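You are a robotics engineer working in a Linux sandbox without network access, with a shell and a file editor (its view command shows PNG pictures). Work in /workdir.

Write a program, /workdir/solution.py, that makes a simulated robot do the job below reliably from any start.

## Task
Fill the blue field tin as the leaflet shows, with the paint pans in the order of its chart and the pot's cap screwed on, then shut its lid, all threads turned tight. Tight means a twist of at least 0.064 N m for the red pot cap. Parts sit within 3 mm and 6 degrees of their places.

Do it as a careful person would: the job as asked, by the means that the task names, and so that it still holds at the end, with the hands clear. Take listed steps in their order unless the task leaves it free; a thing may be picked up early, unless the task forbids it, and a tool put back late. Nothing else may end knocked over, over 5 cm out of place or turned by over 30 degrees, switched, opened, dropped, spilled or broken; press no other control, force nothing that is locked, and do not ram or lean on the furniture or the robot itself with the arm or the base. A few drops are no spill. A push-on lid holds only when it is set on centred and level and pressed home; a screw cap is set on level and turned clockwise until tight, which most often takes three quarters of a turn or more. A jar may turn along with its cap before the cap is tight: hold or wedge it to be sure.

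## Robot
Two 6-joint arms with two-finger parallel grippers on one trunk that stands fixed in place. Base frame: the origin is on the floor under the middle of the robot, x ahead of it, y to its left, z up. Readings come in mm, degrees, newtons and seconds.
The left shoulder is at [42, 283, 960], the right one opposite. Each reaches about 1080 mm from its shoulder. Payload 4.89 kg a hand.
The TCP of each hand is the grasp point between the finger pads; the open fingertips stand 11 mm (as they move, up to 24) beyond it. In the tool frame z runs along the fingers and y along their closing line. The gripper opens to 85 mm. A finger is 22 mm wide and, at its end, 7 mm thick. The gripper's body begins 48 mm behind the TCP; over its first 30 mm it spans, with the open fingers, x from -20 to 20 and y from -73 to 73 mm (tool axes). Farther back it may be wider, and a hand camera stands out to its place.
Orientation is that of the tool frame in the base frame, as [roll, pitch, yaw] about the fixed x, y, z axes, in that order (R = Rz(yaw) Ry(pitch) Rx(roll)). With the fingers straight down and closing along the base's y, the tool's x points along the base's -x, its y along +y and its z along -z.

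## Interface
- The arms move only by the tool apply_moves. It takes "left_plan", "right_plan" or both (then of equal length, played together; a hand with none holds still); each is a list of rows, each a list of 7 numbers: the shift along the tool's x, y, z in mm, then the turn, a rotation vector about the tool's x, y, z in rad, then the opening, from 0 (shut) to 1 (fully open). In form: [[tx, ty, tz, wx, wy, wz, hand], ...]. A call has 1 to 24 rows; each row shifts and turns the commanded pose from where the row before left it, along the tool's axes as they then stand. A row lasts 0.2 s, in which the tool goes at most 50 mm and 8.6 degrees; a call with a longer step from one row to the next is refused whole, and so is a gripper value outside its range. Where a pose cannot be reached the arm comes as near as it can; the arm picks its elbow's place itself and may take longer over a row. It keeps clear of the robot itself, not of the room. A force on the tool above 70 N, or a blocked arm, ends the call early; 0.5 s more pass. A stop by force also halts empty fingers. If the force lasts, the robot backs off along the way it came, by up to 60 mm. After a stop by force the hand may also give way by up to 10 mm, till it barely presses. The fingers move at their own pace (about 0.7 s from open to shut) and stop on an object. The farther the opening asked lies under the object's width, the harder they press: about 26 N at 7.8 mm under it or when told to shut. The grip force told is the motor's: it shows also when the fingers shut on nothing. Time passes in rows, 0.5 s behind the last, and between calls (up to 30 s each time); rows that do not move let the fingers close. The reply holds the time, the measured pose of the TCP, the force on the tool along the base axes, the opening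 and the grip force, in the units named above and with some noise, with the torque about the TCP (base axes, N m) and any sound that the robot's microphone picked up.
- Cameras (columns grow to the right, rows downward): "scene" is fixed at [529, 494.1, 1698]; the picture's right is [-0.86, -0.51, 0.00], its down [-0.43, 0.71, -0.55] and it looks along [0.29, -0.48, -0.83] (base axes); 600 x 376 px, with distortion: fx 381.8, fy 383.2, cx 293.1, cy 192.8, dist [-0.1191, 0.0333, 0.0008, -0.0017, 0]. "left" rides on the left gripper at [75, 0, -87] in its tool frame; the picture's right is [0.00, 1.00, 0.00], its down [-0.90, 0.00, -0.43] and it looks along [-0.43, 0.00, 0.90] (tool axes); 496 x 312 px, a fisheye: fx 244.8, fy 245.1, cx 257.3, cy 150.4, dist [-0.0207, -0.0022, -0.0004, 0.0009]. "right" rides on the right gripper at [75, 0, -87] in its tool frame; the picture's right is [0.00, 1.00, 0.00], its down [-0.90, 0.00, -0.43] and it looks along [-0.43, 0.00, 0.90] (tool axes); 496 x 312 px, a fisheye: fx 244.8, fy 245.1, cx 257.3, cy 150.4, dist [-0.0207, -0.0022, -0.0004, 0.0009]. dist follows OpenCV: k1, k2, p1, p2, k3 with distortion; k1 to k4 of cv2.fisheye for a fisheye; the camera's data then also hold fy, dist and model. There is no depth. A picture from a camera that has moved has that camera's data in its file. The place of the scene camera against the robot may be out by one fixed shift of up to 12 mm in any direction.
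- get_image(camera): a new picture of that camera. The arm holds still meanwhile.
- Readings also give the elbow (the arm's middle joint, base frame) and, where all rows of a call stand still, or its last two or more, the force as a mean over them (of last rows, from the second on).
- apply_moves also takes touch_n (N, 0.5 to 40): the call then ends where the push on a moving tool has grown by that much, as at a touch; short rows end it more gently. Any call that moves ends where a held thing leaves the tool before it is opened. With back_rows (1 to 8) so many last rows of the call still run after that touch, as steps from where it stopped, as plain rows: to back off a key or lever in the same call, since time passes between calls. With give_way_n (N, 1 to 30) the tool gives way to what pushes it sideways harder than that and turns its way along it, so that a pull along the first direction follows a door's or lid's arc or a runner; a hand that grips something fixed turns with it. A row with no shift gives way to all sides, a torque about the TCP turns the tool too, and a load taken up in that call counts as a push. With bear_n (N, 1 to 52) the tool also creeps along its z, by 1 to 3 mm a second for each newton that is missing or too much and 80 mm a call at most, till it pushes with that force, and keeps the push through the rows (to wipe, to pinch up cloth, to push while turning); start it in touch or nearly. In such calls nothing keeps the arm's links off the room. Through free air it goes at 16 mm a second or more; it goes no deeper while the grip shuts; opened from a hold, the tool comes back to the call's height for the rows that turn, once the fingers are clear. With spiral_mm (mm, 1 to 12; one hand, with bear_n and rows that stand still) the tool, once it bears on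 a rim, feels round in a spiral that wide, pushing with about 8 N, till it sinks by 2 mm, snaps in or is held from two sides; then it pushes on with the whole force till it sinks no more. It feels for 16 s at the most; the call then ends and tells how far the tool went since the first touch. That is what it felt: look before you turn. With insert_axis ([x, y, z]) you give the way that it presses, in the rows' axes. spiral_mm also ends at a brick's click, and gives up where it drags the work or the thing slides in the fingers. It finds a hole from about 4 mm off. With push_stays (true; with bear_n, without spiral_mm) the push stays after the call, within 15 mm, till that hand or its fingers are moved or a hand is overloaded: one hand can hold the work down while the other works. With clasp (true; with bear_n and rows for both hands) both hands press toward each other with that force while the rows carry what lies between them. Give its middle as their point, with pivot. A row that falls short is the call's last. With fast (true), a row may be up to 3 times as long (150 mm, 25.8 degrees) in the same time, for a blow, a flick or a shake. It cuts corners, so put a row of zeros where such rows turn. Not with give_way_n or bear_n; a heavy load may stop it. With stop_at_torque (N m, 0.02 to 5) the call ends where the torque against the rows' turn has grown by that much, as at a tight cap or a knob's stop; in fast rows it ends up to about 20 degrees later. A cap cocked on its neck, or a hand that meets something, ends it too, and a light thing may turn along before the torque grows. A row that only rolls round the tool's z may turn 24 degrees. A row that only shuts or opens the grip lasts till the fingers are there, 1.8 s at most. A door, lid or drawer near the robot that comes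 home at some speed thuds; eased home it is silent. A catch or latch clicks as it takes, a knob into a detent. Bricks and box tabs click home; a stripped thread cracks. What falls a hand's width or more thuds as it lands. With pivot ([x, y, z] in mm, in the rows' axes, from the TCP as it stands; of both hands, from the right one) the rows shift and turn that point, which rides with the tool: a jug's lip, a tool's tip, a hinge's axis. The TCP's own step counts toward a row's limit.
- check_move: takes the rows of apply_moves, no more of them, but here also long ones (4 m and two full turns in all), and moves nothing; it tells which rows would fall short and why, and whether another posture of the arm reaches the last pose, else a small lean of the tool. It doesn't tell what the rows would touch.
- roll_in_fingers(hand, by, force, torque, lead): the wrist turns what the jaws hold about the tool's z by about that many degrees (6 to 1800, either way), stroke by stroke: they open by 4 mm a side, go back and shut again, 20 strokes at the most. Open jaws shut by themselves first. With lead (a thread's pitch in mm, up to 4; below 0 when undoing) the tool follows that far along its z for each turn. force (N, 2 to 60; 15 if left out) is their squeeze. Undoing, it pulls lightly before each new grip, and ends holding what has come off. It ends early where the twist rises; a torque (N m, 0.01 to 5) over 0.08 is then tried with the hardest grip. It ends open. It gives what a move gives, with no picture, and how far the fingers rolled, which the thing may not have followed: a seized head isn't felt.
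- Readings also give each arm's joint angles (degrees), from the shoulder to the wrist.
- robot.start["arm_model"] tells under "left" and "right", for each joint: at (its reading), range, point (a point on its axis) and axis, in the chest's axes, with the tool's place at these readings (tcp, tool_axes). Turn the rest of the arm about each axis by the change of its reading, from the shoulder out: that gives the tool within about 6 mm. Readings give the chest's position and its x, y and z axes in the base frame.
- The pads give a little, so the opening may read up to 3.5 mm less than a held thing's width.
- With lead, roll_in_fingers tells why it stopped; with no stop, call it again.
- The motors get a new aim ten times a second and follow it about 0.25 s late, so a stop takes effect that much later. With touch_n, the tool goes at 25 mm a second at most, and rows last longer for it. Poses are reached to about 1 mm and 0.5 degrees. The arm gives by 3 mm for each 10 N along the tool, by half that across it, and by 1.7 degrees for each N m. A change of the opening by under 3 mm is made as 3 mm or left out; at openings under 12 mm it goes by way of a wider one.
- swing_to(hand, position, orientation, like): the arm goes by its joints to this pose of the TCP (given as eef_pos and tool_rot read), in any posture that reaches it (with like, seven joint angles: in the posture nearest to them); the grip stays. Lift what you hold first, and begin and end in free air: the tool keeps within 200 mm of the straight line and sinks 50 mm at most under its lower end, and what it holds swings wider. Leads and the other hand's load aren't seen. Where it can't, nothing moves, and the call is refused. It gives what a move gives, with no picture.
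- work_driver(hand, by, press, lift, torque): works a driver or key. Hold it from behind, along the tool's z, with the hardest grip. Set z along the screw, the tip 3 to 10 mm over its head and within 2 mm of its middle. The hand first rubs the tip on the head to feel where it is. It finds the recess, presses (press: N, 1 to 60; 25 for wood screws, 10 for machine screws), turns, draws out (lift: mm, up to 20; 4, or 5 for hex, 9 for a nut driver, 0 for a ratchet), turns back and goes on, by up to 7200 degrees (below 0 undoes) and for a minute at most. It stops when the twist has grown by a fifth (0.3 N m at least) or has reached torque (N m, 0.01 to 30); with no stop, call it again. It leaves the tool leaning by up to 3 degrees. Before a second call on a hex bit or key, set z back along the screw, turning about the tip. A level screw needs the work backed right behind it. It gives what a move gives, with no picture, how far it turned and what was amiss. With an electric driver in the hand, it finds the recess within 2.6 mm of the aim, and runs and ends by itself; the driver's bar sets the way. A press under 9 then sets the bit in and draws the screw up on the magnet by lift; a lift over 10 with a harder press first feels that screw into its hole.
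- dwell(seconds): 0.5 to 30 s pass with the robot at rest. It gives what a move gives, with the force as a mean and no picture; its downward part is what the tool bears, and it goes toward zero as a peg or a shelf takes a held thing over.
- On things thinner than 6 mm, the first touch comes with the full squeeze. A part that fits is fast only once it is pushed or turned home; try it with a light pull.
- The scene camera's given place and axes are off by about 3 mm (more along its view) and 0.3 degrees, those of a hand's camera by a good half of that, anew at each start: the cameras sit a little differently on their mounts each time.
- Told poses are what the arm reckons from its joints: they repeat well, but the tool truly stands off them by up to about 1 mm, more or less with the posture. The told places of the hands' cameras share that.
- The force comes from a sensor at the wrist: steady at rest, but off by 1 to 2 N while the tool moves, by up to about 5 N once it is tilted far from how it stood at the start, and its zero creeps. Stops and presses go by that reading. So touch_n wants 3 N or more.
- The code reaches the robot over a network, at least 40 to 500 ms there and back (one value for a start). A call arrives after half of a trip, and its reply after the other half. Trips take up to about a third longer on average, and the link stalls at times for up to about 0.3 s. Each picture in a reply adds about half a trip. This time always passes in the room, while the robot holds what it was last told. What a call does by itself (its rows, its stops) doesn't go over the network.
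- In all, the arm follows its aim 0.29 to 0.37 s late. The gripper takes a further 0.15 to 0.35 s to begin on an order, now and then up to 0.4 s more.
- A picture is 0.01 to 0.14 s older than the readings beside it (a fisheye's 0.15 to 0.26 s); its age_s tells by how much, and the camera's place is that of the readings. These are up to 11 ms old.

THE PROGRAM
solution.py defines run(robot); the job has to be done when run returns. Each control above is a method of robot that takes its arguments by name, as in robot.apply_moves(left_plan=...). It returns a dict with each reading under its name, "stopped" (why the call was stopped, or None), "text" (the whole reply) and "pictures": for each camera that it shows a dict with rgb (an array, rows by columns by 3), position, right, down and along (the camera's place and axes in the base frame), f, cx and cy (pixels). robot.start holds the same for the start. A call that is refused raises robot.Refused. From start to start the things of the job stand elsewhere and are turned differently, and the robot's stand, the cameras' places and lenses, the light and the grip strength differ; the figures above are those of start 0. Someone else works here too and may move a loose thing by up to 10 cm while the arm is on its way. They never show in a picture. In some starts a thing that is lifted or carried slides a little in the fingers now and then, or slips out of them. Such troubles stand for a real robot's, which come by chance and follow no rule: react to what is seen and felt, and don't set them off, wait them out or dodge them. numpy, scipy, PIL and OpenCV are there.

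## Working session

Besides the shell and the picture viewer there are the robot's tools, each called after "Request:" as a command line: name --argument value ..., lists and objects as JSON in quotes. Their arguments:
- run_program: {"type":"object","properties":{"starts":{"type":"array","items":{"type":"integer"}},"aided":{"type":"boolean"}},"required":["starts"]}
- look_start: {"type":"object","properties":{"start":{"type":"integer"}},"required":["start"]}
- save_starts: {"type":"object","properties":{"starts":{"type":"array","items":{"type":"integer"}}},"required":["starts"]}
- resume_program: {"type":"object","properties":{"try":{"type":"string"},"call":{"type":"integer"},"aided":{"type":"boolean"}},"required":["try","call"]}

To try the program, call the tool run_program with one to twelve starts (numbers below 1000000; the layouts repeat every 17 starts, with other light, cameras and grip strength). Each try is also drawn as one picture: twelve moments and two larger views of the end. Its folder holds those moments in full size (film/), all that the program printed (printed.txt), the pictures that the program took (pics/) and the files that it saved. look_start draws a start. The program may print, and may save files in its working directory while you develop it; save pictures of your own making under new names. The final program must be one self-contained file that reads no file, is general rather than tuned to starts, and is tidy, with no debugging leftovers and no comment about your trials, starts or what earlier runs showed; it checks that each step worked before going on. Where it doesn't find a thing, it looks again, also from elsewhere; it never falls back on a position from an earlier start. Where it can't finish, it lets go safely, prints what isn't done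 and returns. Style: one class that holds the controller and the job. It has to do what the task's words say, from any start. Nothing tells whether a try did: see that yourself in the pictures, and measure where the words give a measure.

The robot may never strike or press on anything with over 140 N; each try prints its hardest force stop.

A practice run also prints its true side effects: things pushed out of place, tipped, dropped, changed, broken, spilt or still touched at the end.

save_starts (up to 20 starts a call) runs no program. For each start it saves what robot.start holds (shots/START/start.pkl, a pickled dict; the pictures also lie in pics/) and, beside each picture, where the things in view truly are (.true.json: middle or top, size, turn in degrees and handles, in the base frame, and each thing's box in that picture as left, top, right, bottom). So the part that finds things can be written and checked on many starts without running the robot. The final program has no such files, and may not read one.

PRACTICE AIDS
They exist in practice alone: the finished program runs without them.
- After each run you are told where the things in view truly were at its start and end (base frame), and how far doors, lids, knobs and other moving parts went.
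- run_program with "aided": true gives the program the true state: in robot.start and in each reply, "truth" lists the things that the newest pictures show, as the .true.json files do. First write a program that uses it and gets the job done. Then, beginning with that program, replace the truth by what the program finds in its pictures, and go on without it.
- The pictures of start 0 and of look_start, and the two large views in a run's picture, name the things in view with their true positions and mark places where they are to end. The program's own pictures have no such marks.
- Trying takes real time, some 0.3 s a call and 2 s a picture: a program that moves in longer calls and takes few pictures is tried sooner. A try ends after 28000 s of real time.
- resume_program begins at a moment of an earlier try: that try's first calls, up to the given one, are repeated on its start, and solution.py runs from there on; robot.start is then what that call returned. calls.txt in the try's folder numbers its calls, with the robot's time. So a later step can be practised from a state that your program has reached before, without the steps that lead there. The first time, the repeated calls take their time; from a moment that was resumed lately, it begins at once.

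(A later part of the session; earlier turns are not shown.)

Request:
run_program --starts '[164,181,139,140,141,142,143,144,145,146,148,149]'

```text
start 164: the program ran to its end; ended at 1821 s after 796 calls; force stops 0; side effects: none; picture: runs/036_start164/film.png
truly, at the start (base frame, mm): blue field tin middle [863.0, -15.0, 769.0], turned 89.0 degrees; yellow paint pan middle [782.0, -230.0, 764.0], turned -30.0 degrees; orange paint pan middle [721.0, 222.0, 764.0], turned 147.0 degrees; red paint pan middle [732.0, -273.0, 764.0], turned 21.0 degrees; pink paint pan middle [721.0, 334.0, 764.0], turned 15.0 degrees; purple paint pan middle [820.0, 238.0, 764.0], turned -103.0 degrees; blue paint pan middle [874.0, -165.0, 764.0], turned -67.0 degrees; teal paint pan middle [734.0, 383.0, 756.0], turned -136.0 degrees; green paint pan middle [821.0, -345.0, 764.0], turned 124.0 degrees; beige paint pan middle [766.0, 311.0, 764.0], turned -148.0 degrees; brown paint pan middle [794.0, -162.0, 764.0], turned 106.0 degrees; grey paint pan middle [722.0, -395.0, 756.0], turned 48.0 degrees; black paint pan middle [760.0, 200.0, 764.0], turned -177.0 degrees; small wiping sponge middle [882.0, 392.0, 758.0], turned -52.0 degrees; little mixing dish middle [822.0, 346.0, 765.0], turned 56.0 degrees; square water pot middle [781.0, -290.0, 770.0], turned -85.0 degrees
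truly, at the end (base frame, mm): blue field tin middle [866.0, -17.0, 769.0], turned 89.0 degrees; yellow paint pan middle [840.0, -85.0, 768.0], turned 89.0 degrees; orange paint pan middle [840.0, -62.0, 768.0], turned -91.0 degrees; red paint pan middle [841.0, -40.0, 768.0], turned 89.0 degrees; pink paint pan middle [840.0, -17.0, 768.0], turned -91.0 degrees; purple paint pan middle [842.0, 5.0, 768.0], turned -91.0 degrees; blue paint pan middle [842.0, 28.0, 768.0], turned 89.0 degrees; teal paint pan middle [894.0, -86.0, 768.0], turned -91.0 degrees; green paint pan middle [894.0, -63.0, 768.0], turned 89.0 degrees; beige paint pan middle [894.0, -40.0, 768.0], turned -92.0 degrees; brown paint pan middle [895.0, -18.0, 768.0], turned 89.0 degrees; grey paint pan middle [895.0, 4.0, 768.0], turned 89.0 degrees; black paint pan middle [896.0, 27.0, 768.0], turned -91.0 degrees; small wiping sponge middle [896.0, -115.0, 770.0], turned 89.0 degrees; little mixing dish middle [899.0, 70.0, 769.0], turned 130.0 degrees; square water pot middle [841.0, 71.0, 774.0], turned -3.0 degrees
Trying again: the fingers did not shut well on the pan.
Trying again: the left hand has no free way.
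Trying again: the left hand has no free way.
The tin is filled and shut.
real 2933 s, 795 calls, 160 pictures

start 181: the program ran to its end; ended at 2893 s after 1144 calls; force stops 0; side effects: none; picture: runs/036_start181/film.png
truly, at the start (base frame, mm): blue field tin middle [863.0, -15.0, 769.0], turned 89.0 degrees; yellow paint pan middle [782.0, -230.0, 764.0], turned -30.0 degrees; orange paint pan middle [721.0, 222.0, 764.0], turned 147.0 degrees; red paint pan middle [732.0, -273.0, 764.0], turned 21.0 degrees; pink paint pan middle [721.0, 334.0, 764.0], turned 15.0 degrees; purple paint pan middle [820.0, 238.0, 764.0], turned -103.0 degrees; blue paint pan middle [874.0, -165.0, 764.0], turned -67.0 degrees; teal paint pan middle [734.0, 383.0, 756.0], turned -136.0 degrees; green paint pan middle [821.0, -345.0, 764.0], turned 124.0 degrees; beige paint pan middle [766.0, 311.0, 764.0], turned -148.0 degrees; brown paint pan middle [794.0, -162.0, 764.0], turned 106.0 degrees; grey paint pan middle [722.0, -395.0, 756.0], turned 48.0 degrees; black paint pan middle [760.0, 200.0, 764.0], turned -177.0 degrees; small wiping sponge middle [882.0, 392.0, 758.0], turned -52.0 degrees; little mixing dish middle [822.0, 346.0, 765.0], turned 56.0 degrees; square water pot middle [781.0, -290.0, 770.0], turned -85.0 degrees
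truly, at the end (base frame, mm): blue field tin middle [864.0, -15.0, 769.0], turned 89.0 degrees; yellow paint pan middle [838.0, -83.0, 768.0], turned 89.0 degrees; orange paint pan middle [838.0, -61.0, 768.0], turned -91.0 degrees; red paint pan middle [839.0, -38.0, 768.0], turned 89.0 degrees; pink paint pan middle [839.0, -16.0, 768.0], turned -91.0 degrees; purple paint pan middle [839.0, 6.0, 768.0], turned -91.0 degrees; blue paint pan middle [840.0, 29.0, 768.0], turned 89.0 degrees; teal paint pan middle [892.0, -84.0, 768.0], turned -91.0 degrees; green paint pan middle [892.0, -61.0, 768.0], turned -91.0 degrees; beige paint pan middle [893.0, -39.0, 768.0], turned -91.0 degrees; brown paint pan middle [893.0, -16.0, 768.0], turned 89.0 degrees; grey paint pan middle [893.0, 6.0, 768.0], turned 90.0 degrees; black paint pan middle [893.0, 29.0, 768.0], turned -91.0 degrees; small wiping sponge middle [753.0, 255.0, 766.0], turned 90.0 degrees; little mixing dish middle [822.0, 346.0, 765.0], turned 56.0 degrees; square water pot middle [781.0, -290.0, 770.0], turned -85.0 degrees
Trying again: the left hand has no free way.
Trying again: the left hand has no free way.
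Trying again: the left hand has no free way.
Trying again: the left hand has no free way.
Trying again: the left hand has no free way.
Trying again: the left hand has no free way.
Trying again: the left hand has no free way.
Trying again: the left hand has no free way.
Trying again: the left hand has no free way.
Trying again: the fingers did not shut well on the sponge.
Trying again: the left hand has no free way.
Trying again: the left hand has no free way.
Trying again: the left hand has no free way.
Trying again: the left hand has no free way.
Trying again: the left hand has no free way.
Trying again: the left hand has no free way.
Trying again: the left hand has no free way.
Trying again: the left hand has no free way.
Trying again: the left hand has no free way.
Trying again: the left hand has no free way.
Trying again: the left hand has no free way.
Trying again: the left hand has no free way.
Trying again: the left hand has no free way.
Trying again: the left hand has no free way.
Giving up: the sponge could not be put in.
Not done: the sponge is not in its place; the dish is not in its place; the pot is not in its place; the cap is not in its place; the brush is not in its place; the lid is not shut.
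real 5781 s, 1143 calls, 265 pictures

start 139: the program ran to its end; ended at 1332 s after 644 calls; force stops 0; side effects: none; picture: runs/036_start139/film.png
truly, at the start (base frame, mm): blue field tin middle [788.0, 45.0, 769.0], turned -90.0 degrees; yellow paint pan middle [814.0, -115.0, 764.0], turned -81.0 degrees; orange paint pan middle [753.0, 335.0, 764.0], turned 39.0 degrees; red paint pan middle [718.0, -275.0, 764.0], turned 69.0 degrees; pink paint pan middle [830.0, 443.0, 756.0], turned 74.0 degrees; purple paint pan middle [812.0, 198.0, 764.0], turned -23.0 degrees; teal paint pan middle [779.0, 268.0, 764.0], turned 106.0 degrees; green paint pan middle [929.0, -353.0, 756.0], turned 76.0 degrees; beige paint pan middle [729.0, 236.0, 764.0], turned 171.0 degrees; brown paint pan middle [880.0, -203.0, 764.0], turned 78.0 degrees; grey paint pan middle [866.0, -292.0, 764.0], turned -132.0 degrees; black paint pan middle [865.0, 268.0, 764.0], turned -74.0 degrees; small wiping sponge middle [800.0, 362.0, 766.0], turned 35.0 degrees; little mixing dish middle [741.0, 431.0, 761.0], turned 40.0 degrees; square water pot middle [785.0, -322.0, 770.0], turned -84.0 degrees; blue water brush middle [902.0, 285.0, 769.0], turned 180.0 degrees
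truly, at the end (base frame, mm): blue field tin middle [793.0, 44.0, 769.0], turned -90.0 degrees; yellow paint pan middle [819.0, 113.0, 768.0], turned -90.0 degrees; orange paint pan middle [819.0, 90.0, 768.0], turned 90.0 degrees; red paint pan middle [819.0, 68.0, 768.0], turned 90.0 degrees; pink paint pan middle [819.0, 45.0, 768.0], turned 90.0 degrees; purple paint pan middle [819.0, 23.0, 768.0], turned -90.0 degrees; blue paint pan middle [819.0, 1.0, 768.0], turned -90.0 degrees; teal paint pan middle [765.0, 112.0, 768.0], turned -90.0 degrees; green paint pan middle [765.0, 90.0, 768.0], turned 90.0 degrees; beige paint pan middle [765.0, 68.0, 768.0], turned -90.0 degrees; brown paint pan middle [765.0, 46.0, 768.0], turned -90.0 degrees; grey paint pan middle [765.0, 23.0, 768.0], turned 90.0 degrees; black paint pan middle [765.0, 0.0, 768.0], turned 90.0 degrees; small wiping sponge middle [762.0, 142.0, 770.0], turned 90.0 degrees; little mixing dish middle [763.0, -43.0, 769.0], turned 134.0 degrees; square water pot middle [821.0, -43.0, 774.0], turned -1.0 degrees
Trying again: the paint pan 6 is not where it was.
Trying again: the paint pan 10 is not where it was.
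The tin is filled and shut.
real 2287 s, 643 calls, 138 pictures

start 140: the program ran to its end; ended at 963 s after 548 calls; force stops 0; side effects: none; picture: runs/036_start140/film.png
truly, at the start (base frame, mm): blue field tin middle [738.0, -55.0, 769.0], turned -90.0 degrees; yellow paint pan middle [783.0, -436.0, 760.0], turned 71.0 degrees; orange paint pan middle [785.0, 93.0, 764.0], turned 75.0 degrees; red paint pan middle [865.0, -308.0, 764.0], turned 142.0 degrees; pink paint pan middle [688.0, 234.0, 764.0], turned 177.0 degrees; purple paint pan middle [673.0, 88.0, 764.0], turned -99.0 degrees; blue paint pan middle [814.0, -365.0, 764.0], turned 110.0 degrees; teal paint pan middle [799.0, 145.0, 764.0], turned 52.0 degrees; green paint pan middle [743.0, -328.0, 764.0], turned -176.0 degrees; beige paint pan middle [741.0, 204.0, 764.0], turned -71.0 degrees; brown paint pan middle [879.0, -364.0, 764.0], turned 31.0 degrees; grey paint pan middle [714.0, -217.0, 764.0], turned 39.0 degrees; black paint pan middle [795.0, 291.0, 764.0], turned 122.0 degrees; small wiping sponge middle [810.0, 200.0, 766.0], turned -149.0 degrees; little mixing dish middle [680.0, 343.0, 757.0], turned 177.0 degrees; square water pot middle [794.0, -287.0, 770.0], turned 28.0 degrees
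truly, at the end (base frame, mm): blue field tin middle [742.0, -55.0, 769.0], turned -90.0 degrees; yellow paint pan middle [767.0, 13.0, 768.0], turned 90.0 degrees; orange paint pan middle [767.0, -9.0, 768.0], turned -90.0 degrees; red paint pan middle [767.0, -31.0, 768.0], turned 90.0 degrees; pink paint pan middle [768.0, -54.0, 768.0], turned 90.0 degrees; purple paint pan middle [768.0, -77.0, 768.0], turned 90.0 degrees; blue paint pan middle [768.0, -99.0, 768.0], turned 90.0 degrees; teal paint pan middle [713.0, 13.0, 768.0], turned -90.0 degrees; green paint pan middle [713.0, -10.0, 768.0], turned -90.0 degrees; beige paint pan middle [713.0, -32.0, 768.0], turned -89.0 degrees; brown paint pan middle [713.0, -55.0, 768.0], turned -90.0 degrees; grey paint pan middle [714.0, -77.0, 768.0], turned 90.0 degrees; black paint pan middle [714.0, -100.0, 768.0], turned -90.0 degrees; small wiping sponge middle [710.0, 44.0, 770.0], turned 90.0 degrees; little mixing dish middle [711.0, -142.0, 769.0], turned 151.0 degrees; square water pot middle [770.0, -142.0, 774.0], turned 89.0 degrees
The tin is filled and shut.
real 1601 s, 547 calls, 113 pictures

start 141: the program ran to its end; ended at 1193 s after 595 calls; force stops 0; side effects: none; picture: runs/036_start141/film.png
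truly, at the start (base frame, mm): blue field tin middle [788.0, 95.0, 769.0], turned -90.0 degrees; yellow paint pan middle [754.0, -299.0, 756.0], turned -136.0 degrees; orange paint pan middle [728.0, 377.0, 764.0], turned 28.0 degrees; red paint pan middle [872.0, -195.0, 764.0], turned -34.0 degrees; pink paint pan middle [862.0, 305.0, 764.0], turned 28.0 degrees; purple paint pan middle [813.0, 299.0, 764.0], turned 9.0 degrees; blue paint pan middle [890.0, -81.0, 764.0], turned 92.0 degrees; teal paint pan middle [802.0, 349.0, 764.0], turned -5.0 degrees; green paint pan middle [926.0, -163.0, 764.0], turned -92.0 degrees; beige paint pan middle [757.0, 312.0, 764.0], turned -90.0 degrees; brown paint pan middle [876.0, -137.0, 764.0], turned 30.0 degrees; grey paint pan middle [800.0, -163.0, 764.0], turned 167.0 degrees; black paint pan middle [864.0, 493.0, 756.0], turned 146.0 degrees; small wiping sponge middle [756.0, 450.0, 766.0], turned -65.0 degrees; little mixing dish middle [825.0, 425.0, 765.0], turned -90.0 degrees; square water pot middle [892.0, -245.0, 770.0], turned 10.0 degrees
truly, at the end (base frame, mm): blue field tin middle [829.0, 55.0, 769.0], turned -85.0 degrees; yellow paint pan middle [848.0, 126.0, 768.0], turned -85.0 degrees; orange paint pan middle [851.0, 103.0, 768.0], turned -85.0 degrees; red paint pan middle [853.0, 81.0, 768.0], turned -85.0 degrees; pink paint pan middle [855.0, 58.0, 768.0], turned 95.0 degrees; purple paint pan middle [857.0, 36.0, 768.0], turned -85.0 degrees; blue paint pan middle [859.0, 14.0, 768.0], turned 95.0 degrees; teal paint pan middle [795.0, 121.0, 768.0], turned -85.0 degrees; green paint pan middle [797.0, 98.0, 768.0], turned 96.0 degrees; beige paint pan middle [799.0, 76.0, 768.0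], turned -85.0 degrees; brown paint pan middle [801.0, 53.0, 768.0], turned -85.0 degrees; grey paint pan middle [803.0, 31.0, 768.0], turned -85.0 degrees; black paint pan middle [805.0, 8.0, 768.0], turned -85.0 degrees; small wiping sponge middle [789.0, 150.0, 770.0], turned -85.0 degrees; little mixing dish middle [807.0, -35.0, 769.0], turned 4.0 degrees; square water pot middle [865.0, -29.0, 774.0], turned -86.0 degrees
The tin is filled and shut.
real 2025 s, 594 calls, 125 pictures

start 142: the program ran to its end; ended at 2753 s after 1125 calls; force stops 0; side effects: none; picture: runs/036_start142/film.png
truly, at the start (base frame, mm): blue field tin middle [738.0, 45.0, 769.0], turned -90.0 degrees; yellow paint pan middle [867.0, -109.0, 764.0], turned 47.0 degrees; orange paint pan middle [679.0, 322.0, 764.0], turned -123.0 degrees; red paint pan middle [899.0, -33.0, 761.0], turned -34.0 degrees; pink paint pan middle [668.0, 211.0, 764.0], turned 17.0 degrees; purple paint pan middle [725.0, 391.0, 764.0], turned 96.0 degrees; blue paint pan middle [733.0, -343.0, 756.0], turned -6.0 degrees; teal paint pan middle [803.0, 309.0, 764.0], turned -177.0 degrees; green paint pan middle [791.0, -353.0, 756.0], turned 75.0 degrees; beige paint pan middle [733.0, 209.0, 764.0], turned 14.0 degrees; brown paint pan middle [879.0, -221.0, 764.0], turned 61.0 degrees; grey paint pan middle [818.0, -129.0, 764.0], turned -15.0 degrees; black paint pan middle [807.0, 230.0, 764.0], turned 45.0 degrees; small wiping sponge middle [811.0, 433.0, 758.0], turned -56.0 degrees; little mixing dish middle [798.0, 373.0, 765.0], turned -55.0 degrees; square water pot middle [677.0, -342.0, 766.0], turned 141.0 degrees
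truly, at the end (base frame, mm): blue field tin middle [743.0, 43.0, 769.0], turned -90.0 degrees; yellow paint pan middle [768.0, 112.0, 768.0], turned 90.0 degrees; orange paint pan middle [768.0, 89.0, 768.0], turned -90.0 degrees; red paint pan middle [768.0, 67.0, 768.0], turned 90.0 degrees; pink paint pan middle [768.0, 44.0, 768.0], turned 90.0 degrees; purple paint pan middle [769.0, 21.0, 768.0], turned -89.0 degrees; blue paint pan middle [769.0, -1.0, 768.0], turned 90.0 degrees; teal paint pan middle [714.0, 111.0, 768.0], turned -90.0 degrees; green paint pan middle [714.0, 89.0, 768.0], turned -89.0 degrees; beige paint pan middle [714.0, 66.0, 768.0], turned 90.0 degrees; brown paint pan middle [714.0, 44.0, 768.0], turned -90.0 degrees; grey paint pan middle [715.0, 21.0, 768.0], turned -90.0 degrees; black paint pan middle [714.0, -1.0, 768.0], turned 90.0 degrees; small wiping sponge middle [711.0, 141.0, 770.0], turned 90.0 degrees; little mixing dish middle [713.0, -45.0, 769.0], turned 45.0 degrees; square water pot middle [771.0, -44.0, 774.0], turned 89.0 degrees
Trying again: from near by the paint pan 1 has another colour.
Trying again: the fingers meet something on their way to the pan.
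Trying again: the fingers meet something on their way to the pan.
Trying again: the fingers meet something on their way to the pan.
Trying again: the fingers meet something on their way to the pan.
Trying again: the fingers meet something on their way to the pan.
Trying again: the fingers meet something on their way to the pan.
Trying again: the fingers meet something on their way to the pan.
Trying again: the right hand did not get through: stopped in row 7 (right hand): the held thing left the tool; the commanded pose is now the measured one.
Trying again: the paint pan 6 cannot be taken where it lies.
Trying again: the paint pan 6 cannot be taken where it lies.
Trying again: the paint pan 6 cannot be taken where it lies.
Trying again: the right hand did not get through: stopped in row 7 (right hand): the held thing left the tool; the commanded pose is now the measured one.
Trying again: the paint pan 12 cannot be taken where it lies.
Trying again: the paint pan 12 cannot be taken where it lies.
Trying again: the paint pan 12 cannot be taken where it lies.
Trying again: the paint pan 1 is not where it was.
Trying again: the right hand did not get through: stopped in row 11 (right hand): the held thing left the tool; the commanded pose is now the measured one.
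The tin is filled and shut.
real 4293 s, 1124 calls, 280 pictures

start 143: the program ran to its end; ended at 980 s after 577 calls; force stops 0; side effects: none; picture: runs/036_start143/film.png
truly, at the start (base frame, mm): blue field tin middle [788.0, -105.0, 769.0], turned -90.0 degrees; yellow paint pan middle [877.0, -425.0, 764.0], turned -45.0 degrees; orange paint pan middle [794.0, 199.0, 764.0], turned 167.0 degrees; red paint pan middle [933.0, -392.0, 764.0], turned -42.0 degrees; pink paint pan middle [787.0, 151.0, 764.0], turned -134.0 degrees; purple paint pan middle [733.0, 178.0, 764.0], turned 22.0 degrees; blue paint pan middle [762.0, -264.0, 764.0], turned 117.0 degrees; teal paint pan middle [721.0, 126.0, 764.0], turned -77.0 degrees; green paint pan middle [779.0, -316.0, 764.0], turned 155.0 degrees; beige paint pan middle [838.0, 203.0, 764.0], turned 56.0 degrees; brown paint pan middle [913.0, -259.0, 764.0], turned -33.0 degrees; grey paint pan middle [863.0, -489.0, 760.0], turned 7.0 degrees; black paint pan middle [813.0, 71.0, 764.0], turned 89.0 degrees; small wiping sponge middle [730.0, 250.0, 766.0], turned -11.0 degrees; little mixing dish middle [898.0, 292.0, 757.0], turned -180.0 degrees; square water pot middle [921.0, -323.0, 770.0], turned -86.0 degrees
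truly, at the end (base frame, mm): blue field tin middle [793.0, -106.0, 769.0], turned -90.0 degrees; yellow paint pan middle [819.0, -37.0, 768.0], turned -90.0 degrees; orange paint pan middle [818.0, -60.0, 768.0], turned -90.0 degrees; red paint pan middle [818.0, -82.0, 768.0], turned -90.0 degrees; pink paint pan middle [819.0, -105.0, 768.0], turned -90.0 degrees; purple paint pan middle [819.0, -128.0, 768.0], turned 90.0 degrees; blue paint pan middle [819.0, -150.0, 768.0], turned -90.0 degrees; teal paint pan middle [764.0, -38.0, 768.0], turned -90.0 degrees; green paint pan middle [765.0, -60.0, 768.0], turned -90.0 degrees; beige paint pan middle [765.0, -83.0, 768.0], turned -90.0 degrees; brown paint pan middle [765.0, -105.0, 768.0], turned 90.0 degrees; grey paint pan middle [765.0, -128.0, 768.0], turned -89.0 degrees; black paint pan middle [765.0, -150.0, 768.0], turned -90.0 degrees; small wiping sponge middle [761.0, -7.0, 770.0], turned -90.0 degrees; little mixing dish middle [763.0, -193.0, 769.0], turned -153.0 degrees; square water pot middle [821.0, -193.0, 774.0], turned -1.0 degrees
The tin is filled and shut.
real 1620 s, 576 calls, 118 pictures

start 144: the program ran to its end; ended at 1343 s after 658 calls; force stops 0; side effects: none; picture: runs/036_start144/film.png
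truly, at the start (base frame, mm): blue field tin middle [688.0, -5.0, 769.0], turned -90.0 degrees; yellow paint pan middle [687.0, -217.0, 764.0], turned -15.0 degrees; orange paint pan middle [657.0, 264.0, 764.0], turned -90.0 degrees; red paint pan middle [827.0, -288.0, 764.0], turned -83.0 degrees; pink paint pan middle [748.0, 336.0, 764.0], turned 126.0 degrees; purple paint pan middle [693.0, 185.0, 764.0], turned -13.0 degrees; blue paint pan middle [848.0, -139.0, 761.0], turned 153.0 degrees; teal paint pan middle [643.0, 178.0, 764.0], turned 113.0 degrees; green paint pan middle [762.0, -225.0, 764.0], turned -137.0 degrees; beige paint pan middle [735.0, 158.0, 764.0], turned 109.0 degrees; brown paint pan middle [626.0, -159.0, 764.0], turned 147.0 degrees; grey paint pan middle [708.0, -386.0, 756.0], turned -93.0 degrees; black paint pan middle [672.0, 379.0, 760.0], turned -67.0 degrees; small wiping sponge middle [623.0, 319.0, 766.0], turned -42.0 degrees; little mixing dish middle [804.0, 373.0, 762.0], turned 3.0 degrees; square water pot middle [811.0, -348.0, 770.0], turned -132.0 degrees
truly, at the end (base frame, mm): blue field tin middle [693.0, -4.0, 769.0], turned -90.0 degrees; yellow paint pan middle [720.0, 65.0, 768.0], turned -90.0 degrees; orange paint pan middle [720.0, 41.0, 768.0], turned 90.0 degrees; red paint pan middle [719.0, 20.0, 768.0], turned -90.0 degrees; pink paint pan middle [719.0, -3.0, 768.0], turned -90.0 degrees; purple paint pan middle [719.0, -26.0, 768.0], turned -91.0 degrees; blue paint pan middle [719.0, -48.0, 768.0], turned 90.0 degrees; teal paint pan middle [666.0, 64.0, 768.0], turned -90.0 degrees; green paint pan middle [665.0, 42.0, 768.0], turned -90.0 degrees; beige paint pan middle [665.0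, 19.0, 768.0], turned -90.0 degrees; brown paint pan middle [665.0, -3.0, 768.0], turned -90.0 degrees; grey paint pan middle [665.0, -25.0, 768.0], turned -90.0 degrees; black paint pan middle [665.0, -48.0, 768.0], turned -90.0 degrees; small wiping sponge middle [662.0, 94.0, 770.0], turned 89.0 degrees; little mixing dish middle [662.0, -91.0, 769.0], turned 151.0 degrees; square water pot middle [721.0, -91.0, 774.0], turned 178.0 degrees
The tin is filled and shut.
real 2175 s, 657 calls, 132 pictures

start 145: the program ran to its end; ended at 1145 s after 561 calls; force stops 0; side effects: none; picture: runs/036_start145/film.png
truly, at the start (base frame, mm): blue field tin middle [738.0, -105.0, 769.0], turned -90.0 degrees; yellow paint pan middle [840.0, -465.0, 764.0], turned -26.0 degrees; orange paint pan middle [829.0, 280.0, 756.0], turned -86.0 degrees; red paint pan middle [685.0, -257.0, 764.0], turned -105.0 degrees; pink paint pan middle [684.0, 162.0, 764.0], turned -109.0 degrees; purple paint pan middle [668.0, 53.0, 764.0], turned 151.0 degrees; blue paint pan middle [722.0, -439.0, 764.0], turned 113.0 degrees; teal paint pan middle [808.0, 143.0, 764.0], turned -67.0 degrees; green paint pan middle [769.0, -495.0, 756.0], turned 36.0 degrees; beige paint pan middle [741.0, 167.0, 764.0], turned -27.0 degrees; brown paint pan middle [829.0, -271.0, 764.0], turned 39.0 degrees; grey paint pan middle [792.0, -320.0, 764.0], turned 14.0 degrees; black paint pan middle [816.0, 76.0, 764.0], turned 85.0 degrees; small wiping sponge middle [677.0, 207.0, 766.0], turned 5.0 degrees; little mixing dish middle [744.0, 233.0, 765.0], turned -38.0 degrees; square water pot middle [873.0, -339.0, 770.0], turned -63.0 degrees
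truly, at the end (base frame, mm): blue field tin middle [742.0, -105.0, 769.0], turned -90.0 degrees; yellow paint pan middle [767.0, -36.0, 768.0], turned -90.0 degrees; orange paint pan middle [767.0, -59.0, 768.0], turned -90.0 degrees; red paint pan middle [767.0, -81.0, 768.0], turned 90.0 degrees; pink paint pan middle [767.0, -104.0, 768.0], turned -90.0 degrees; purple paint pan middle [768.0, -127.0, 768.0], turned 91.0 degrees; blue paint pan middle [768.0, -149.0, 768.0], turned -90.0 degrees; teal paint pan middle [713.0, -37.0, 768.0], turned -89.0 degrees; green paint pan middle [713.0, -59.0, 768.0], turned 90.0 degrees; beige paint pan middle [714.0, -82.0, 768.0], turned -90.0 degrees; brown paint pan middle [714.0, -104.0, 768.0], turned -90.0 degrees; grey paint pan middle [714.0, -126.0, 768.0], turned -90.0 degrees; black paint pan middle [714.0, -149.0, 768.0], turned 90.0 degrees; small wiping sponge middle [710.0, -6.0, 770.0], turned -90.0 degrees; little mixing dish middle [712.0, -192.0, 769.0], turned 53.0 degrees; square water pot middle [770.0, -192.0, 774.0], turned 179.0 degrees
Trying again: the paint pan 2 is not where it was.
The tin is filled and shut.
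real 1815 s, 560 calls, 120 pictures

start 146: the program ran to its end; ended at 1008 s after 562 calls; force stops 0; side effects: none; picture: runs/036_start146/film.png
truly, at the start (base frame, mm): blue field tin middle [738.0, -105.0, 769.0], turned -90.0 degrees; yellow paint pan middle [667.0, -293.0, 764.0], turned -161.0 degrees; orange paint pan middle [707.0, 164.0, 764.0], turned -90.0 degrees; red paint pan middle [830.0, -241.0, 764.0], turned -105.0 degrees; pink paint pan middle [820.0, 109.0, 764.0], turned -172.0 degrees; purple paint pan middle [679.0, 232.0, 764.0], turned -35.0 degrees; blue paint pan middle [762.0, -367.0, 764.0], turned -111.0 degrees; teal paint pan middle [688.0, 73.0, 764.0], turned 25.0 degrees; green paint pan middle [670.0, -469.0, 764.0], turned -44.0 degrees; beige paint pan middle [751.0, 111.0, 764.0], turned -84.0 degrees; brown paint pan middle [825.0, -350.0, 764.0], turned -20.0 degrees; grey paint pan middle [704.0, -416.0, 764.0], turned -130.0 degrees; black paint pan middle [775.0, 60.0, 764.0], turned -90.0 degrees; small wiping sponge middle [727.0, 241.0, 766.0], turned 148.0 degrees; little mixing dish middle [816.0, 259.0, 765.0], turned -62.0 degrees; square water pot middle [785.0, -489.0, 767.0], turned -128.0 degrees
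truly, at the end (base frame, mm): blue field tin middle [801.0, -95.0, 769.0], turned -89.0 degrees; yellow paint pan middle [826.0, -26.0, 768.0], turned 91.0 degrees; orange paint pan middle [826.0, -48.0, 768.0], turned 91.0 degrees; red paint pan middle [827.0, -71.0, 768.0], turned 91.0 degrees; pink paint pan middle [827.0, -94.0, 768.0], turned -89.0 degrees; purple paint pan middle [827.0, -115.0, 768.0], turned -89.0 degrees; blue paint pan middle [828.0, -138.0, 768.0], turned 91.0 degrees; teal paint pan middle [772.0, -26.0, 768.0], turned -89.0 degrees; green paint pan middle [772.0, -49.0, 768.0], turned 91.0 degrees; beige paint pan middle [773.0, -72.0, 768.0], turned -89.0 degrees; brown paint pan middle [773.0, -94.0, 768.0], turned -89.0 degrees; grey paint pan middle [774.0, -116.0, 768.0], turned -89.0 degrees; black paint pan middle [774.0, -139.0, 768.0], turned -89.0 degrees; small wiping sponge middle [769.0, 3.0, 770.0], turned 91.0 degrees; little mixing dish middle [772.0, -182.0, 769.0], turned -159.0 degrees; square water pot middle [830.0, -181.0, 774.0], turned 180.0 degrees
The tin is filled and shut.
real 1640 s, 561 calls, 117 pictures

start 148: the program ran to its end; ended at 1093 s after 460 calls; force stops 0; side effects: none; picture: runs/036_start148/film.png
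truly, at the start (base frame, mm): blue field tin middle [788.0, 95.0, 769.0], turned -90.0 degrees; yellow paint pan middle [724.0, -126.0, 764.0], turned 28.0 degrees; orange paint pan middle [847.0, 377.0, 764.0], turned 149.0 degrees; red paint pan middle [836.0, -169.0, 764.0], turned -177.0 degrees; pink paint pan middle [904.0, 461.0, 764.0], turned 83.0 degrees; purple paint pan middle [757.0, 260.0, 764.0], turned -90.0 degrees; blue paint pan middle [934.0, -160.0, 764.0], turned -175.0 degrees; teal paint pan middle [801.0, 491.0, 756.0], turned 168.0 degrees; green paint pan middle [842.0, -304.0, 756.0], turned 73.0 degrees; beige paint pan middle [754.0, 360.0, 764.0], turned 82.0 degrees; brown paint pan middle [843.0, -226.0, 764.0], turned 156.0 degrees; grey paint pan middle [896.0, -79.0, 764.0], turned -175.0 degrees; black paint pan middle [812.0, 264.0, 764.0], turned -74.0 degrees; small wiping sponge middle [743.0, 312.0, 766.0], turned 43.0 degrees; little mixing dish middle [853.0, 495.0, 757.0], turned -90.0 degrees; square water pot middle [722.0, -230.0, 770.0], turned -36.0 degrees
truly, at the end (base frame, mm): blue field tin middle [866.0, 62.0, 769.0], turned -85.0 degrees; yellow paint pan middle [886.0, 133.0, 768.0], turned -85.0 degrees; orange paint pan middle [888.0, 110.0, 768.0], turned 95.0 degrees; red paint pan middle [890.0, 88.0, 768.0], turned -85.0 degrees; pink paint pan middle [892.0, 65.0, 768.0], turned -85.0 degrees; purple paint pan middle [894.0, 43.0, 768.0], turned 95.0 degrees; blue paint pan middle [934.0, -160.0, 764.0], turned -175.0 degrees; teal paint pan middle [832.0, 128.0, 768.0], turned 95.0 degrees; green paint pan middle [834.0, 105.0, 768.0], turned -85.0 degrees; beige paint pan middle [836.0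, 83.0, 768.0], turned -84.0 degrees; brown paint pan middle [838.0, 61.0, 768.0], turned 95.0 degrees; grey paint pan middle [840.0, 38.0, 768.0], turned -85.0 degrees; black paint pan middle [842.0, 15.0, 768.0], turned -85.0 degrees; small wiping sponge middle [743.0, 312.0, 766.0], turned 43.0 degrees; little mixing dish middle [853.0, 495.0, 757.0], turned -90.0 degrees; square water pot middle [722.0, -230.0, 770.0], turned -36.0 degrees
Trying again: the paint pan 6 cannot be taken where it lies.
Trying again: the paint pan 6 cannot be taken where it lies.
Trying again: the paint pan 6 cannot be taken where it lies.
Trying again: the paint pan 6 cannot be taken where it lies.
Trying again: the paint pan 6 cannot be taken where it lies.
Trying again: the paint pan 6 cannot be taken where it lies.
Giving up: the paint pan 6 could not be put in.
Not done: the paint pan 6 is not in its place; the sponge is not in its place; the dish is not in its place; the pot is not in its place; the cap is not in its place; the brush is not in its place; the lid is not shut.
real 1651 s, 459 calls, 117 pictures

start 149: the program ran to its end; ended at 1210 s after 640 calls; force stops 0; side effects: none; picture: runs/036_start149/film.png
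truly, at the start (base frame, mm): blue field tin middle [688.0, -55.0, 769.0], turned -90.0 degrees; yellow paint pan middle [790.0, -384.0, 764.0], turned 85.0 degrees; orange paint pan middle [639.0, 345.0, 756.0], turned -148.0 degrees; red paint pan middle [747.0, -259.0, 764.0], turned -162.0 degrees; pink paint pan middle [690.0, 342.0, 756.0], turned -85.0 degrees; purple paint pan middle [633.0, 231.0, 764.0], turned -21.0 degrees; blue paint pan middle [758.0, -208.0, 764.0], turned -31.0 degrees; teal paint pan middle [678.0, 228.0, 764.0], turned 139.0 degrees; green paint pan middle [636.0, -451.0, 756.0], turned -10.0 degrees; beige paint pan middle [764.0, 239.0, 764.0], turned -140.0 degrees; brown paint pan middle [657.0, -220.0, 764.0], turned -90.0 degrees; grey paint pan middle [804.0, -439.0, 756.0], turned 75.0 degrees; black paint pan middle [741.0, 101.0, 764.0], turned 36.0 degrees; small wiping sponge middle [627.0, 183.0, 766.0], turned -15.0 degrees; little mixing dish middle [779.0, 306.0, 765.0], turned -83.0 degrees; square water pot middle [831.0, -213.0, 770.0], turned -144.0 degrees
truly, at the end (base frame, mm): blue field tin middle [691.0, -56.0, 769.0], turned -90.0 degrees; yellow paint pan middle [717.0, 13.0, 768.0], turned 90.0 degrees; orange paint pan middle [717.0, -10.0, 768.0], turned 90.0 degrees; red paint pan middle [717.0, -32.0, 768.0], turned 90.0 degrees; pink paint pan middle [717.0, -55.0, 768.0], turned -90.0 degrees; purple paint pan middle [717.0, -78.0, 768.0], turned -90.0 degrees; blue paint pan middle [717.0, -100.0, 768.0], turned 90.0 degrees; teal paint pan middle [663.0, 12.0, 768.0], turned -90.0 degrees; green paint pan middle [663.0, -10.0, 768.0], turned -90.0 degrees; beige paint pan middle [663.0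, -33.0, 768.0], turned 90.0 degrees; brown paint pan middle [663.0, -55.0, 768.0], turned 90.0 degrees; grey paint pan middle [663.0, -77.0, 768.0], turned 90.0 degrees; black paint pan middle [663.0, -100.0, 768.0], turned 90.0 degrees; small wiping sponge middle [660.0, 42.0, 770.0], turned -90.0 degrees; little mixing dish middle [662.0, -143.0, 769.0], turned -173.0 degrees; square water pot middle [719.0, -143.0, 774.0], turned -1.0 degrees
Trying again: the fingers did not shut well on the sponge.
The tin is filled and shut.
real 1952 s, 639 calls, 135 pictures
```

```bash
cd /workdir; grep -E "PLAN|SETBACK|found sponge|gripped" runs/036_start181/notes.txt | cut -c1-170 | sed -n '/pan 7/,$p' | head -60; ls runs/036_start181/state
```

```text
 223   406 p49  PLAN paint pan 7 left False 11.62 flat [ -7.1  -7.1   0.  -45.1] [ -5.   -8.7   0.  -30. ] 27.00 [-10.1   0.   24. ]
 232   444 p50  gripped 18.80 21.70 [ 0.3 -0.4 -0.   0.  -0.2  0.1]
 251   482 p54  PLAN paint pan 7 right True 3.75 flat [ 0. -0.  0. 60.] [ 0.   0.  -0.  89.2] 44.00 [-10.    0.   23.3]
 259   497 p55  gripped 30.00 24.90 [ 0.5  0.3  0.3  0.2 -0.1  0.1]
 274   520 p59  PLAN paint pan 8 right True 0.73 flat [  0.    0.   -0.  -56.4] [ 0.   0.  -0.  89.2] 44.00 [ 0.   0.  23.3]
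 282   533 p60  gripped 30.00 21.50 [-0.7 -0.3  0.1  0.   0.   0.1]
 298   558 p64  PLAN paint pan 9 left True 12.51 flat [-16.2  25.3   0.   32.6] [-30.    0.4   0.   89.2] 44.00 [-7.9  0.  25.3]
 307   575 p65  gripped 30.00 20.90 [-0.2  0.2 -0.   0.5 -0.  -0.3]
 324   601 p69  PLAN paint pan 10 right True 9.73 flat [ 19.3   5.3  -0.  -74.5] [ 20.   -0.2   0.  -90.7] 44.00 [-9.9  0.  23.3]
 334   621 p70  gripped 30.00 24.70 [-0.1 -0.4  0.2 -0.  -0.2 -0.2]
 350   644 p74  PLAN paint pan 11 right True 13.24 flat [ 15.  -13.3   0.   48.5] [20.  -0.3  0.  89.2] 44.00 [ 3.9  0.  25.3]
 359   660 p75  gripped 30.00 20.40 [-0.   0.4 -1.1  0.2  0.1  0.1]
 376   689 p79  PLAN paint pan 12 left True 11.25 flat [-0.5 10.   0.   2.8] [-10.    0.2   0.   89.1] 44.00 [ 8.1  0.  25.3]
 386   709 p80  gripped 30.00 23.70 [-0.   0.5 -0.7 -0.1  0.   0.2]
 403   739 p84  PLAN sponge left False 6.87 flat [  -6.2    7.9    0.  -141.9] [  0. -10.   0.   0.] 36.00 [-4.3  0.  22.7]
 411   780 p85  gripped 18.80 9.40 [-0.4 -0.3 -0.6  0.   0.   0.2]
 413   782 p86  SETBACK the left hand has no free way
 436   832 p92  found sponge [  53.9 -270.1    8. ] 0.00 0.92
 436   832 p92  PLAN sponge left False 4.14 flat [ -0.  -10.    0.   -0.2] [  0. -10.   0.   0.] 36.00 [-0.3  0.  22.7]
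 444   873 p93  gripped 18.80 8.20 [-0.2 -0.7  0.3 -0.   0.1 -0.2]
 446   875 p94  SETBACK the left hand has no free way
 468   922 p100 found sponge [  55.4 -269.1    8. ] 0.01 0.90
 468   922 p100 PLAN sponge left False 4.09 flat [  0.1 -10.    0.    0.4] [  0. -10.   0.   0.] 36.00 [-0.3  0.  22.7]
 475   963 p101 gripped 18.80 9.60 [ 0.4 -0.  -0.5  0.1 -0.1  0.2]
 477   965 p102 SETBACK the left hand has no free way
 500  1013 p108 found sponge [  55.8 -268.6    8. ] 0.00 0.94
 500  1013 p108 PLAN sponge left False 3.40 flat [  0.  -10.    0.    0.1] [  0. -10.   0.   0.] 36.00 [-0.3  0.  22.7]
 507  1054 p109 gripped 18.80 9.40 [-0.2 -0.3 -0.2  0.1 -0.1  0. ]
 509  1056 p110 SETBACK the left hand has no free way
 532  1105 p116 found sponge [  54.7 -269.4    8. ] 0.00 0.93
 532  1105 p116 PLAN sponge left False 3.76 flat [  0.1 -10.    0.    0.5] [  0. -10.   0.   0.] 36.00 [-0.3  0.  22.7]
 540  1146 p117 gripped 18.80 9.00 [ 0.3  0.1  0.4  0.  -0.4  0.1]
 542  1148 p118 SETBACK the left hand has no free way
 565  1198 p124 found sponge [  54.8 -269.6    8. ] 0.00 0.93
 565  1198 p124 PLAN sponge left False 3.88 flat [  0.  -10.    0.    0.2] [  0. -10.   0.   0.] 36.00 [-0.3  0.  22.7]
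 571  1237 p125 gripped 18.80 9.20 [ 0.2 -0.1 -0.   0.2  0.5 -0.1]
 573  1239 p126 SETBACK the left hand has no free way
 595  1287 p132 found sponge [  55.6 -269.5    8. ] 0.00 0.90
 595  1287 p132 PLAN sponge left False 3.85 flat [  0.  -10.    0.    0.1] [  0. -10.   0.   0.] 36.00 [-0.3  0.  22.7]
 603  1328 p133 gripped 18.80 9.60 [-0.7  0.4  0.2  0.  -0.1  0.2]
 605  1330 p134 SETBACK the left hand has no free way
 629  1380 p140 found sponge [  56.8 -269.2    8. ] 0.01 0.90
 629  1380 p140 PLAN sponge left False 3.50 flat [  0.  -10.    0.    0.2] [  0. -10.   0.   0.] 36.00 [-0.3  0.  22.7]
 637  1422 p141 gripped 18.80 9.60 [-0.4 -0.3  0.3  0.  -0.1  0. ]
 639  1423 p142 SETBACK the left hand has no free way
 662  1472 p148 found sponge [  55.6 -269.7    8. ] 0.00 0.92
 662  1472 p148 PLAN sponge left False 3.46 flat [  0.  -10.    0.    0.1] [  0. -10.   0.   0.] 36.00 [-0.3  0.  22.7]
 669  1513 p149 gripped 18.80 9.50 [ 0.   0.3  0.  -0.1 -0.2  0.1]
 671  1514 p150 SETBACK the left hand has no free way
 694  1562 p156 found sponge [  55.7 -269.4    8. ] 0.00 0.92
 694  1562 p156 PLAN sponge left False 3.40 flat [  0.  -10.    0.    0.1] [  0. -10.   0.   0.] 36.00 [-0.3  0.  22.7]
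 702  1604 p157 gripped 16.00 0.00 [-0.   0.4  0.1  0.1  0.4 -0.2]
 703  1606 p157 SETBACK the fingers did not shut well on the sponge
 719  1636 p163 found sponge [  84.  -331.8    8. ] 0.00 0.92
 719  1636 p163 PLAN sponge left False 5.43 flat [-1.4 -9.9  0.  -7.8] [  0. -10.   0.   0.] 36.00 [-4.3  0.  22.7]
 725  1675 p164 gripped 18.80 9.80 [-0.2 -0.3 -0.7 -0.   0.  -0.3]
 727  1677 p165 SETBACK the left hand has no free way
 750  1725 p171 found sponge [ 115.4 -298.8    8. ] 0.00 0.93
 750  1725 p171 PLAN sponge left False 3.65 flat [  0.1 -10.    0.    0.5] [  0. -10.   0.   0.] 36.00 [-0.3  0.  22.7]
 758  1767 p172 gripped 18.80 10.20 [-0.8  0.4 -0.4  0.4 -0.  -0.5]
1140.pkl
116.pkl
143.pkl
170.pkl
195.pkl
223.pkl
274.pkl
298.pkl
324.pkl
350.pkl
376.pkl
403.pkl
769.pkl
88.pkl
```

```bash
cd /workdir; grep -E "PLAN|SETBACK|found|search" runs/036_start148/notes.txt | cut -c1-170 | head -60; ls runs/036_start148/state
```

```text
   4     9 p0   search tin 0.92 142.66 (([787.5,  96.6, 755.5]), 0)
   6    12 p1   search tin 0.92 143.60 (([787.7,  95.7, 755. ]), 0)
  13    30 p4   search tin 0.89 133.71 (([863.7,  63.4, 755. ]), 5)
  15    33 p5   search tin 0.91 139.11 (([864. ,  63.4, 754.8]), 5)
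  61   125 p21  found brush [ 65.  268.9  10.6] 1.23 0.90
  61   125 p21  found pan [-87.6 207.1   6.6] 0.01 0.84
  61   125 p21  found pan [-32.  206.    6.6] 0.01 0.81
  61   125 p21  found dish [ 29.4 433.3  -0.9] 0.00 0.83
  61   125 p21  found pan [ 13.  315.8   6.6] 0.01 0.77
  61   125 p21  found pan [-23.4 434.6  -1.4] 0.01 0.76
  61   125 p21  found pan [-81.7 307.1   6.6] 0.00 0.72
  61   125 p21  found sponge [-96.9 260.4   8.2] 0.00 0.90
  61   125 p21  found pan [ 77.3 395.1   6.6] 0.00 0.66
  61   125 p21  found pan [ -53.8 -362.6   -1.5] 0.00 0.90
  61   125 p21  found pan [ -47.5 -227.9    6.5] 0.01 0.85
  61   125 p21  found pan [ -45.6 -285.5    6.5] 0.00 0.85
  61   125 p21  found pot [-167.  -278.2   12. ] 0.00 0.94
  61   125 p21  found pan [  20.6 -143.5    6.5] 0.00 0.77
  61   125 p21  found pan [  51.4 -227.8    6.5] 0.00 0.86
  61   125 p21  found pan [-155.6 -174.8    6.5] 0.00 0.80
  61   125 p21  found cap [  16.5 -310.     6. ] 0.00 0.91
  65   148 p23  PLAN paint pan 1 left True 3.56 flat [ 0.  0. -0. 28.] [  0.    0.   -0.  -84.7] 44.00 [-10.    0.   23.3]
  89   198 p28  PLAN paint pan 2 left True 0.58 flat [  0.    0.   -0.  -30.9] [  0.    0.   -0.  -84.8] 44.00 [ 0.   0.  23.3]
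 113   243 p33  PLAN paint pan 3 right False 0.44 flat [-0.   0.   0.   2.2] [ 0. -0.  0. -0.] 44.00 [ 0.   0.  23.3]
 137   291 p38  found pan [ -55.3 -363.4   -1.5] 0.00 0.89
 137   291 p38  found pan [ -46.9 -286.4    6.5] 0.00 0.82
 137   291 p38  found pot [-168.1 -278.9   12. ] 0.00 0.96
 137   291 p38  found pan [-114.3 -187.2    6.5] 0.00 0.78
 137   291 p38  found pan [  19.6 -144.5    6.5] 0.00 0.76
 137   291 p38  found pan [  50.1 -228.9    6.5] 0.00 0.85
 137   291 p38  found cap [  15.1 -311.     6. ] 0.00 0.93
 137   291 p38  PLAN paint pan 3 left True 0.42 flat [-0.  -0.   0.  -0.1] [  0.    0.   -0.  -84.8] 44.00 [ 0.   0.  23.3]
 164   354 p43  PLAN paint pan 4 left True 0.84 flat [-0.   0.   0.  83.4] [  0.    0.   -0.  -84.8] 44.00 [ 0.   0.  23.3]
 191   409 p48  PLAN paint pan 5 left True 9.16 flat [10.   0.  -0.  90.2] [-10.   -0.9   0.  -84.8] 44.00 [-0.1  0.  25.3]
 218   468 p53  SETBACK the paint pan 6 cannot be taken where it lies
 234   518 p60  found pan [ -47.9 -285.2    6.6] 0.00 0.83
 234   518 p60  found pan [  49.  -227.6    6.6] 0.01 0.83
 234   518 p60  found pot [-169.1 -277.7   12.1] 0.00 0.84
 234   518 p60  found pan [  18.4 -143.3    6.5] 0.00 0.76
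 234   518 p60  found cap [  14.1 -309.8    6. ] 0.00 0.93
 234   518 p60  found pan [ -55.9 -362.    -1.5] 0.00 0.89
 234   518 p60  SETBACK the paint pan 6 cannot be taken where it lies
 249   573 p67  found pan [  49.5 -227.7    6.5] 0.01 0.87
 249   573 p67  found pan [ -47.5 -285.2    6.6] 0.01 0.79
 249   573 p67  found pan [  19.  -143.4    6.5] 0.00 0.73
 249   573 p67  found pot [-168.8 -277.9   12.1] 0.00 0.82
 249   573 p67  found pan [ -55.7 -362.2   -1.5] 0.01 0.86
 249   573 p67  found cap [  14.6 -310.     6. ] 0.00 0.93
 249   573 p67  SETBACK the paint pan 6 cannot be taken where it lies
 250   600 p67  PLAN paint pan 7 left True 8.33 flat [ -0.    0.    0.  -11.4] [  0.    0.   -0.  -84.8] 44.00 [-10.    0.   25.3]
 277   652 p72  PLAN paint pan 8 right False 0.79 flat [ 0.   0.  -0.  73.6] [ 0. -0.  0. -0.] 44.00 [ 0.   0.  23.3]
 301   706 p77  found pan [ -47.  -286.2    6.5] 0.00 0.85
 301   706 p77  found pan [-113.8 -187.7    6.5] 0.01 0.83
 301   706 p77  found pot [-168.4 -278.8   12. ] 0.00 0.96
 301   706 p77  found pan [  19.2 -144.3    6.5] 0.01 0.77
 301   706 p77  found pan [  49.8 -228.7    6.5] 0.00 0.84
 301   706 p77  found cap [  14.9 -311.     6. ] 0.00 0.95
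 301   706 p77  PLAN paint pan 8 left True 0.43 flat [ 0.  -0.   0.   0.6] [  0.    0.   -0.  -84.8] 44.00 [ 0.   0.  23.3]
 326   761 p82  PLAN paint pan 9 left True 0.84 flat [ 0.   0.  -0.  83.1] [ -0.    0.    0.  -84.9] 44.00 [ 0.   0.  23.3]
 351   812 p87  PLAN paint pan 10 right True 5.04 flat [  4.    9.2  -0.  -23.5] [ 10.    0.9  -0.  -84.9] 44.00 [ 0.1  0.  25.3]
113.pkl
164.pkl
191.pkl
218.pkl
250.pkl
277.pkl
326.pkl
351.pkl
377.pkl
400.pkl
424.pkl
456.pkl
89.pkl
```

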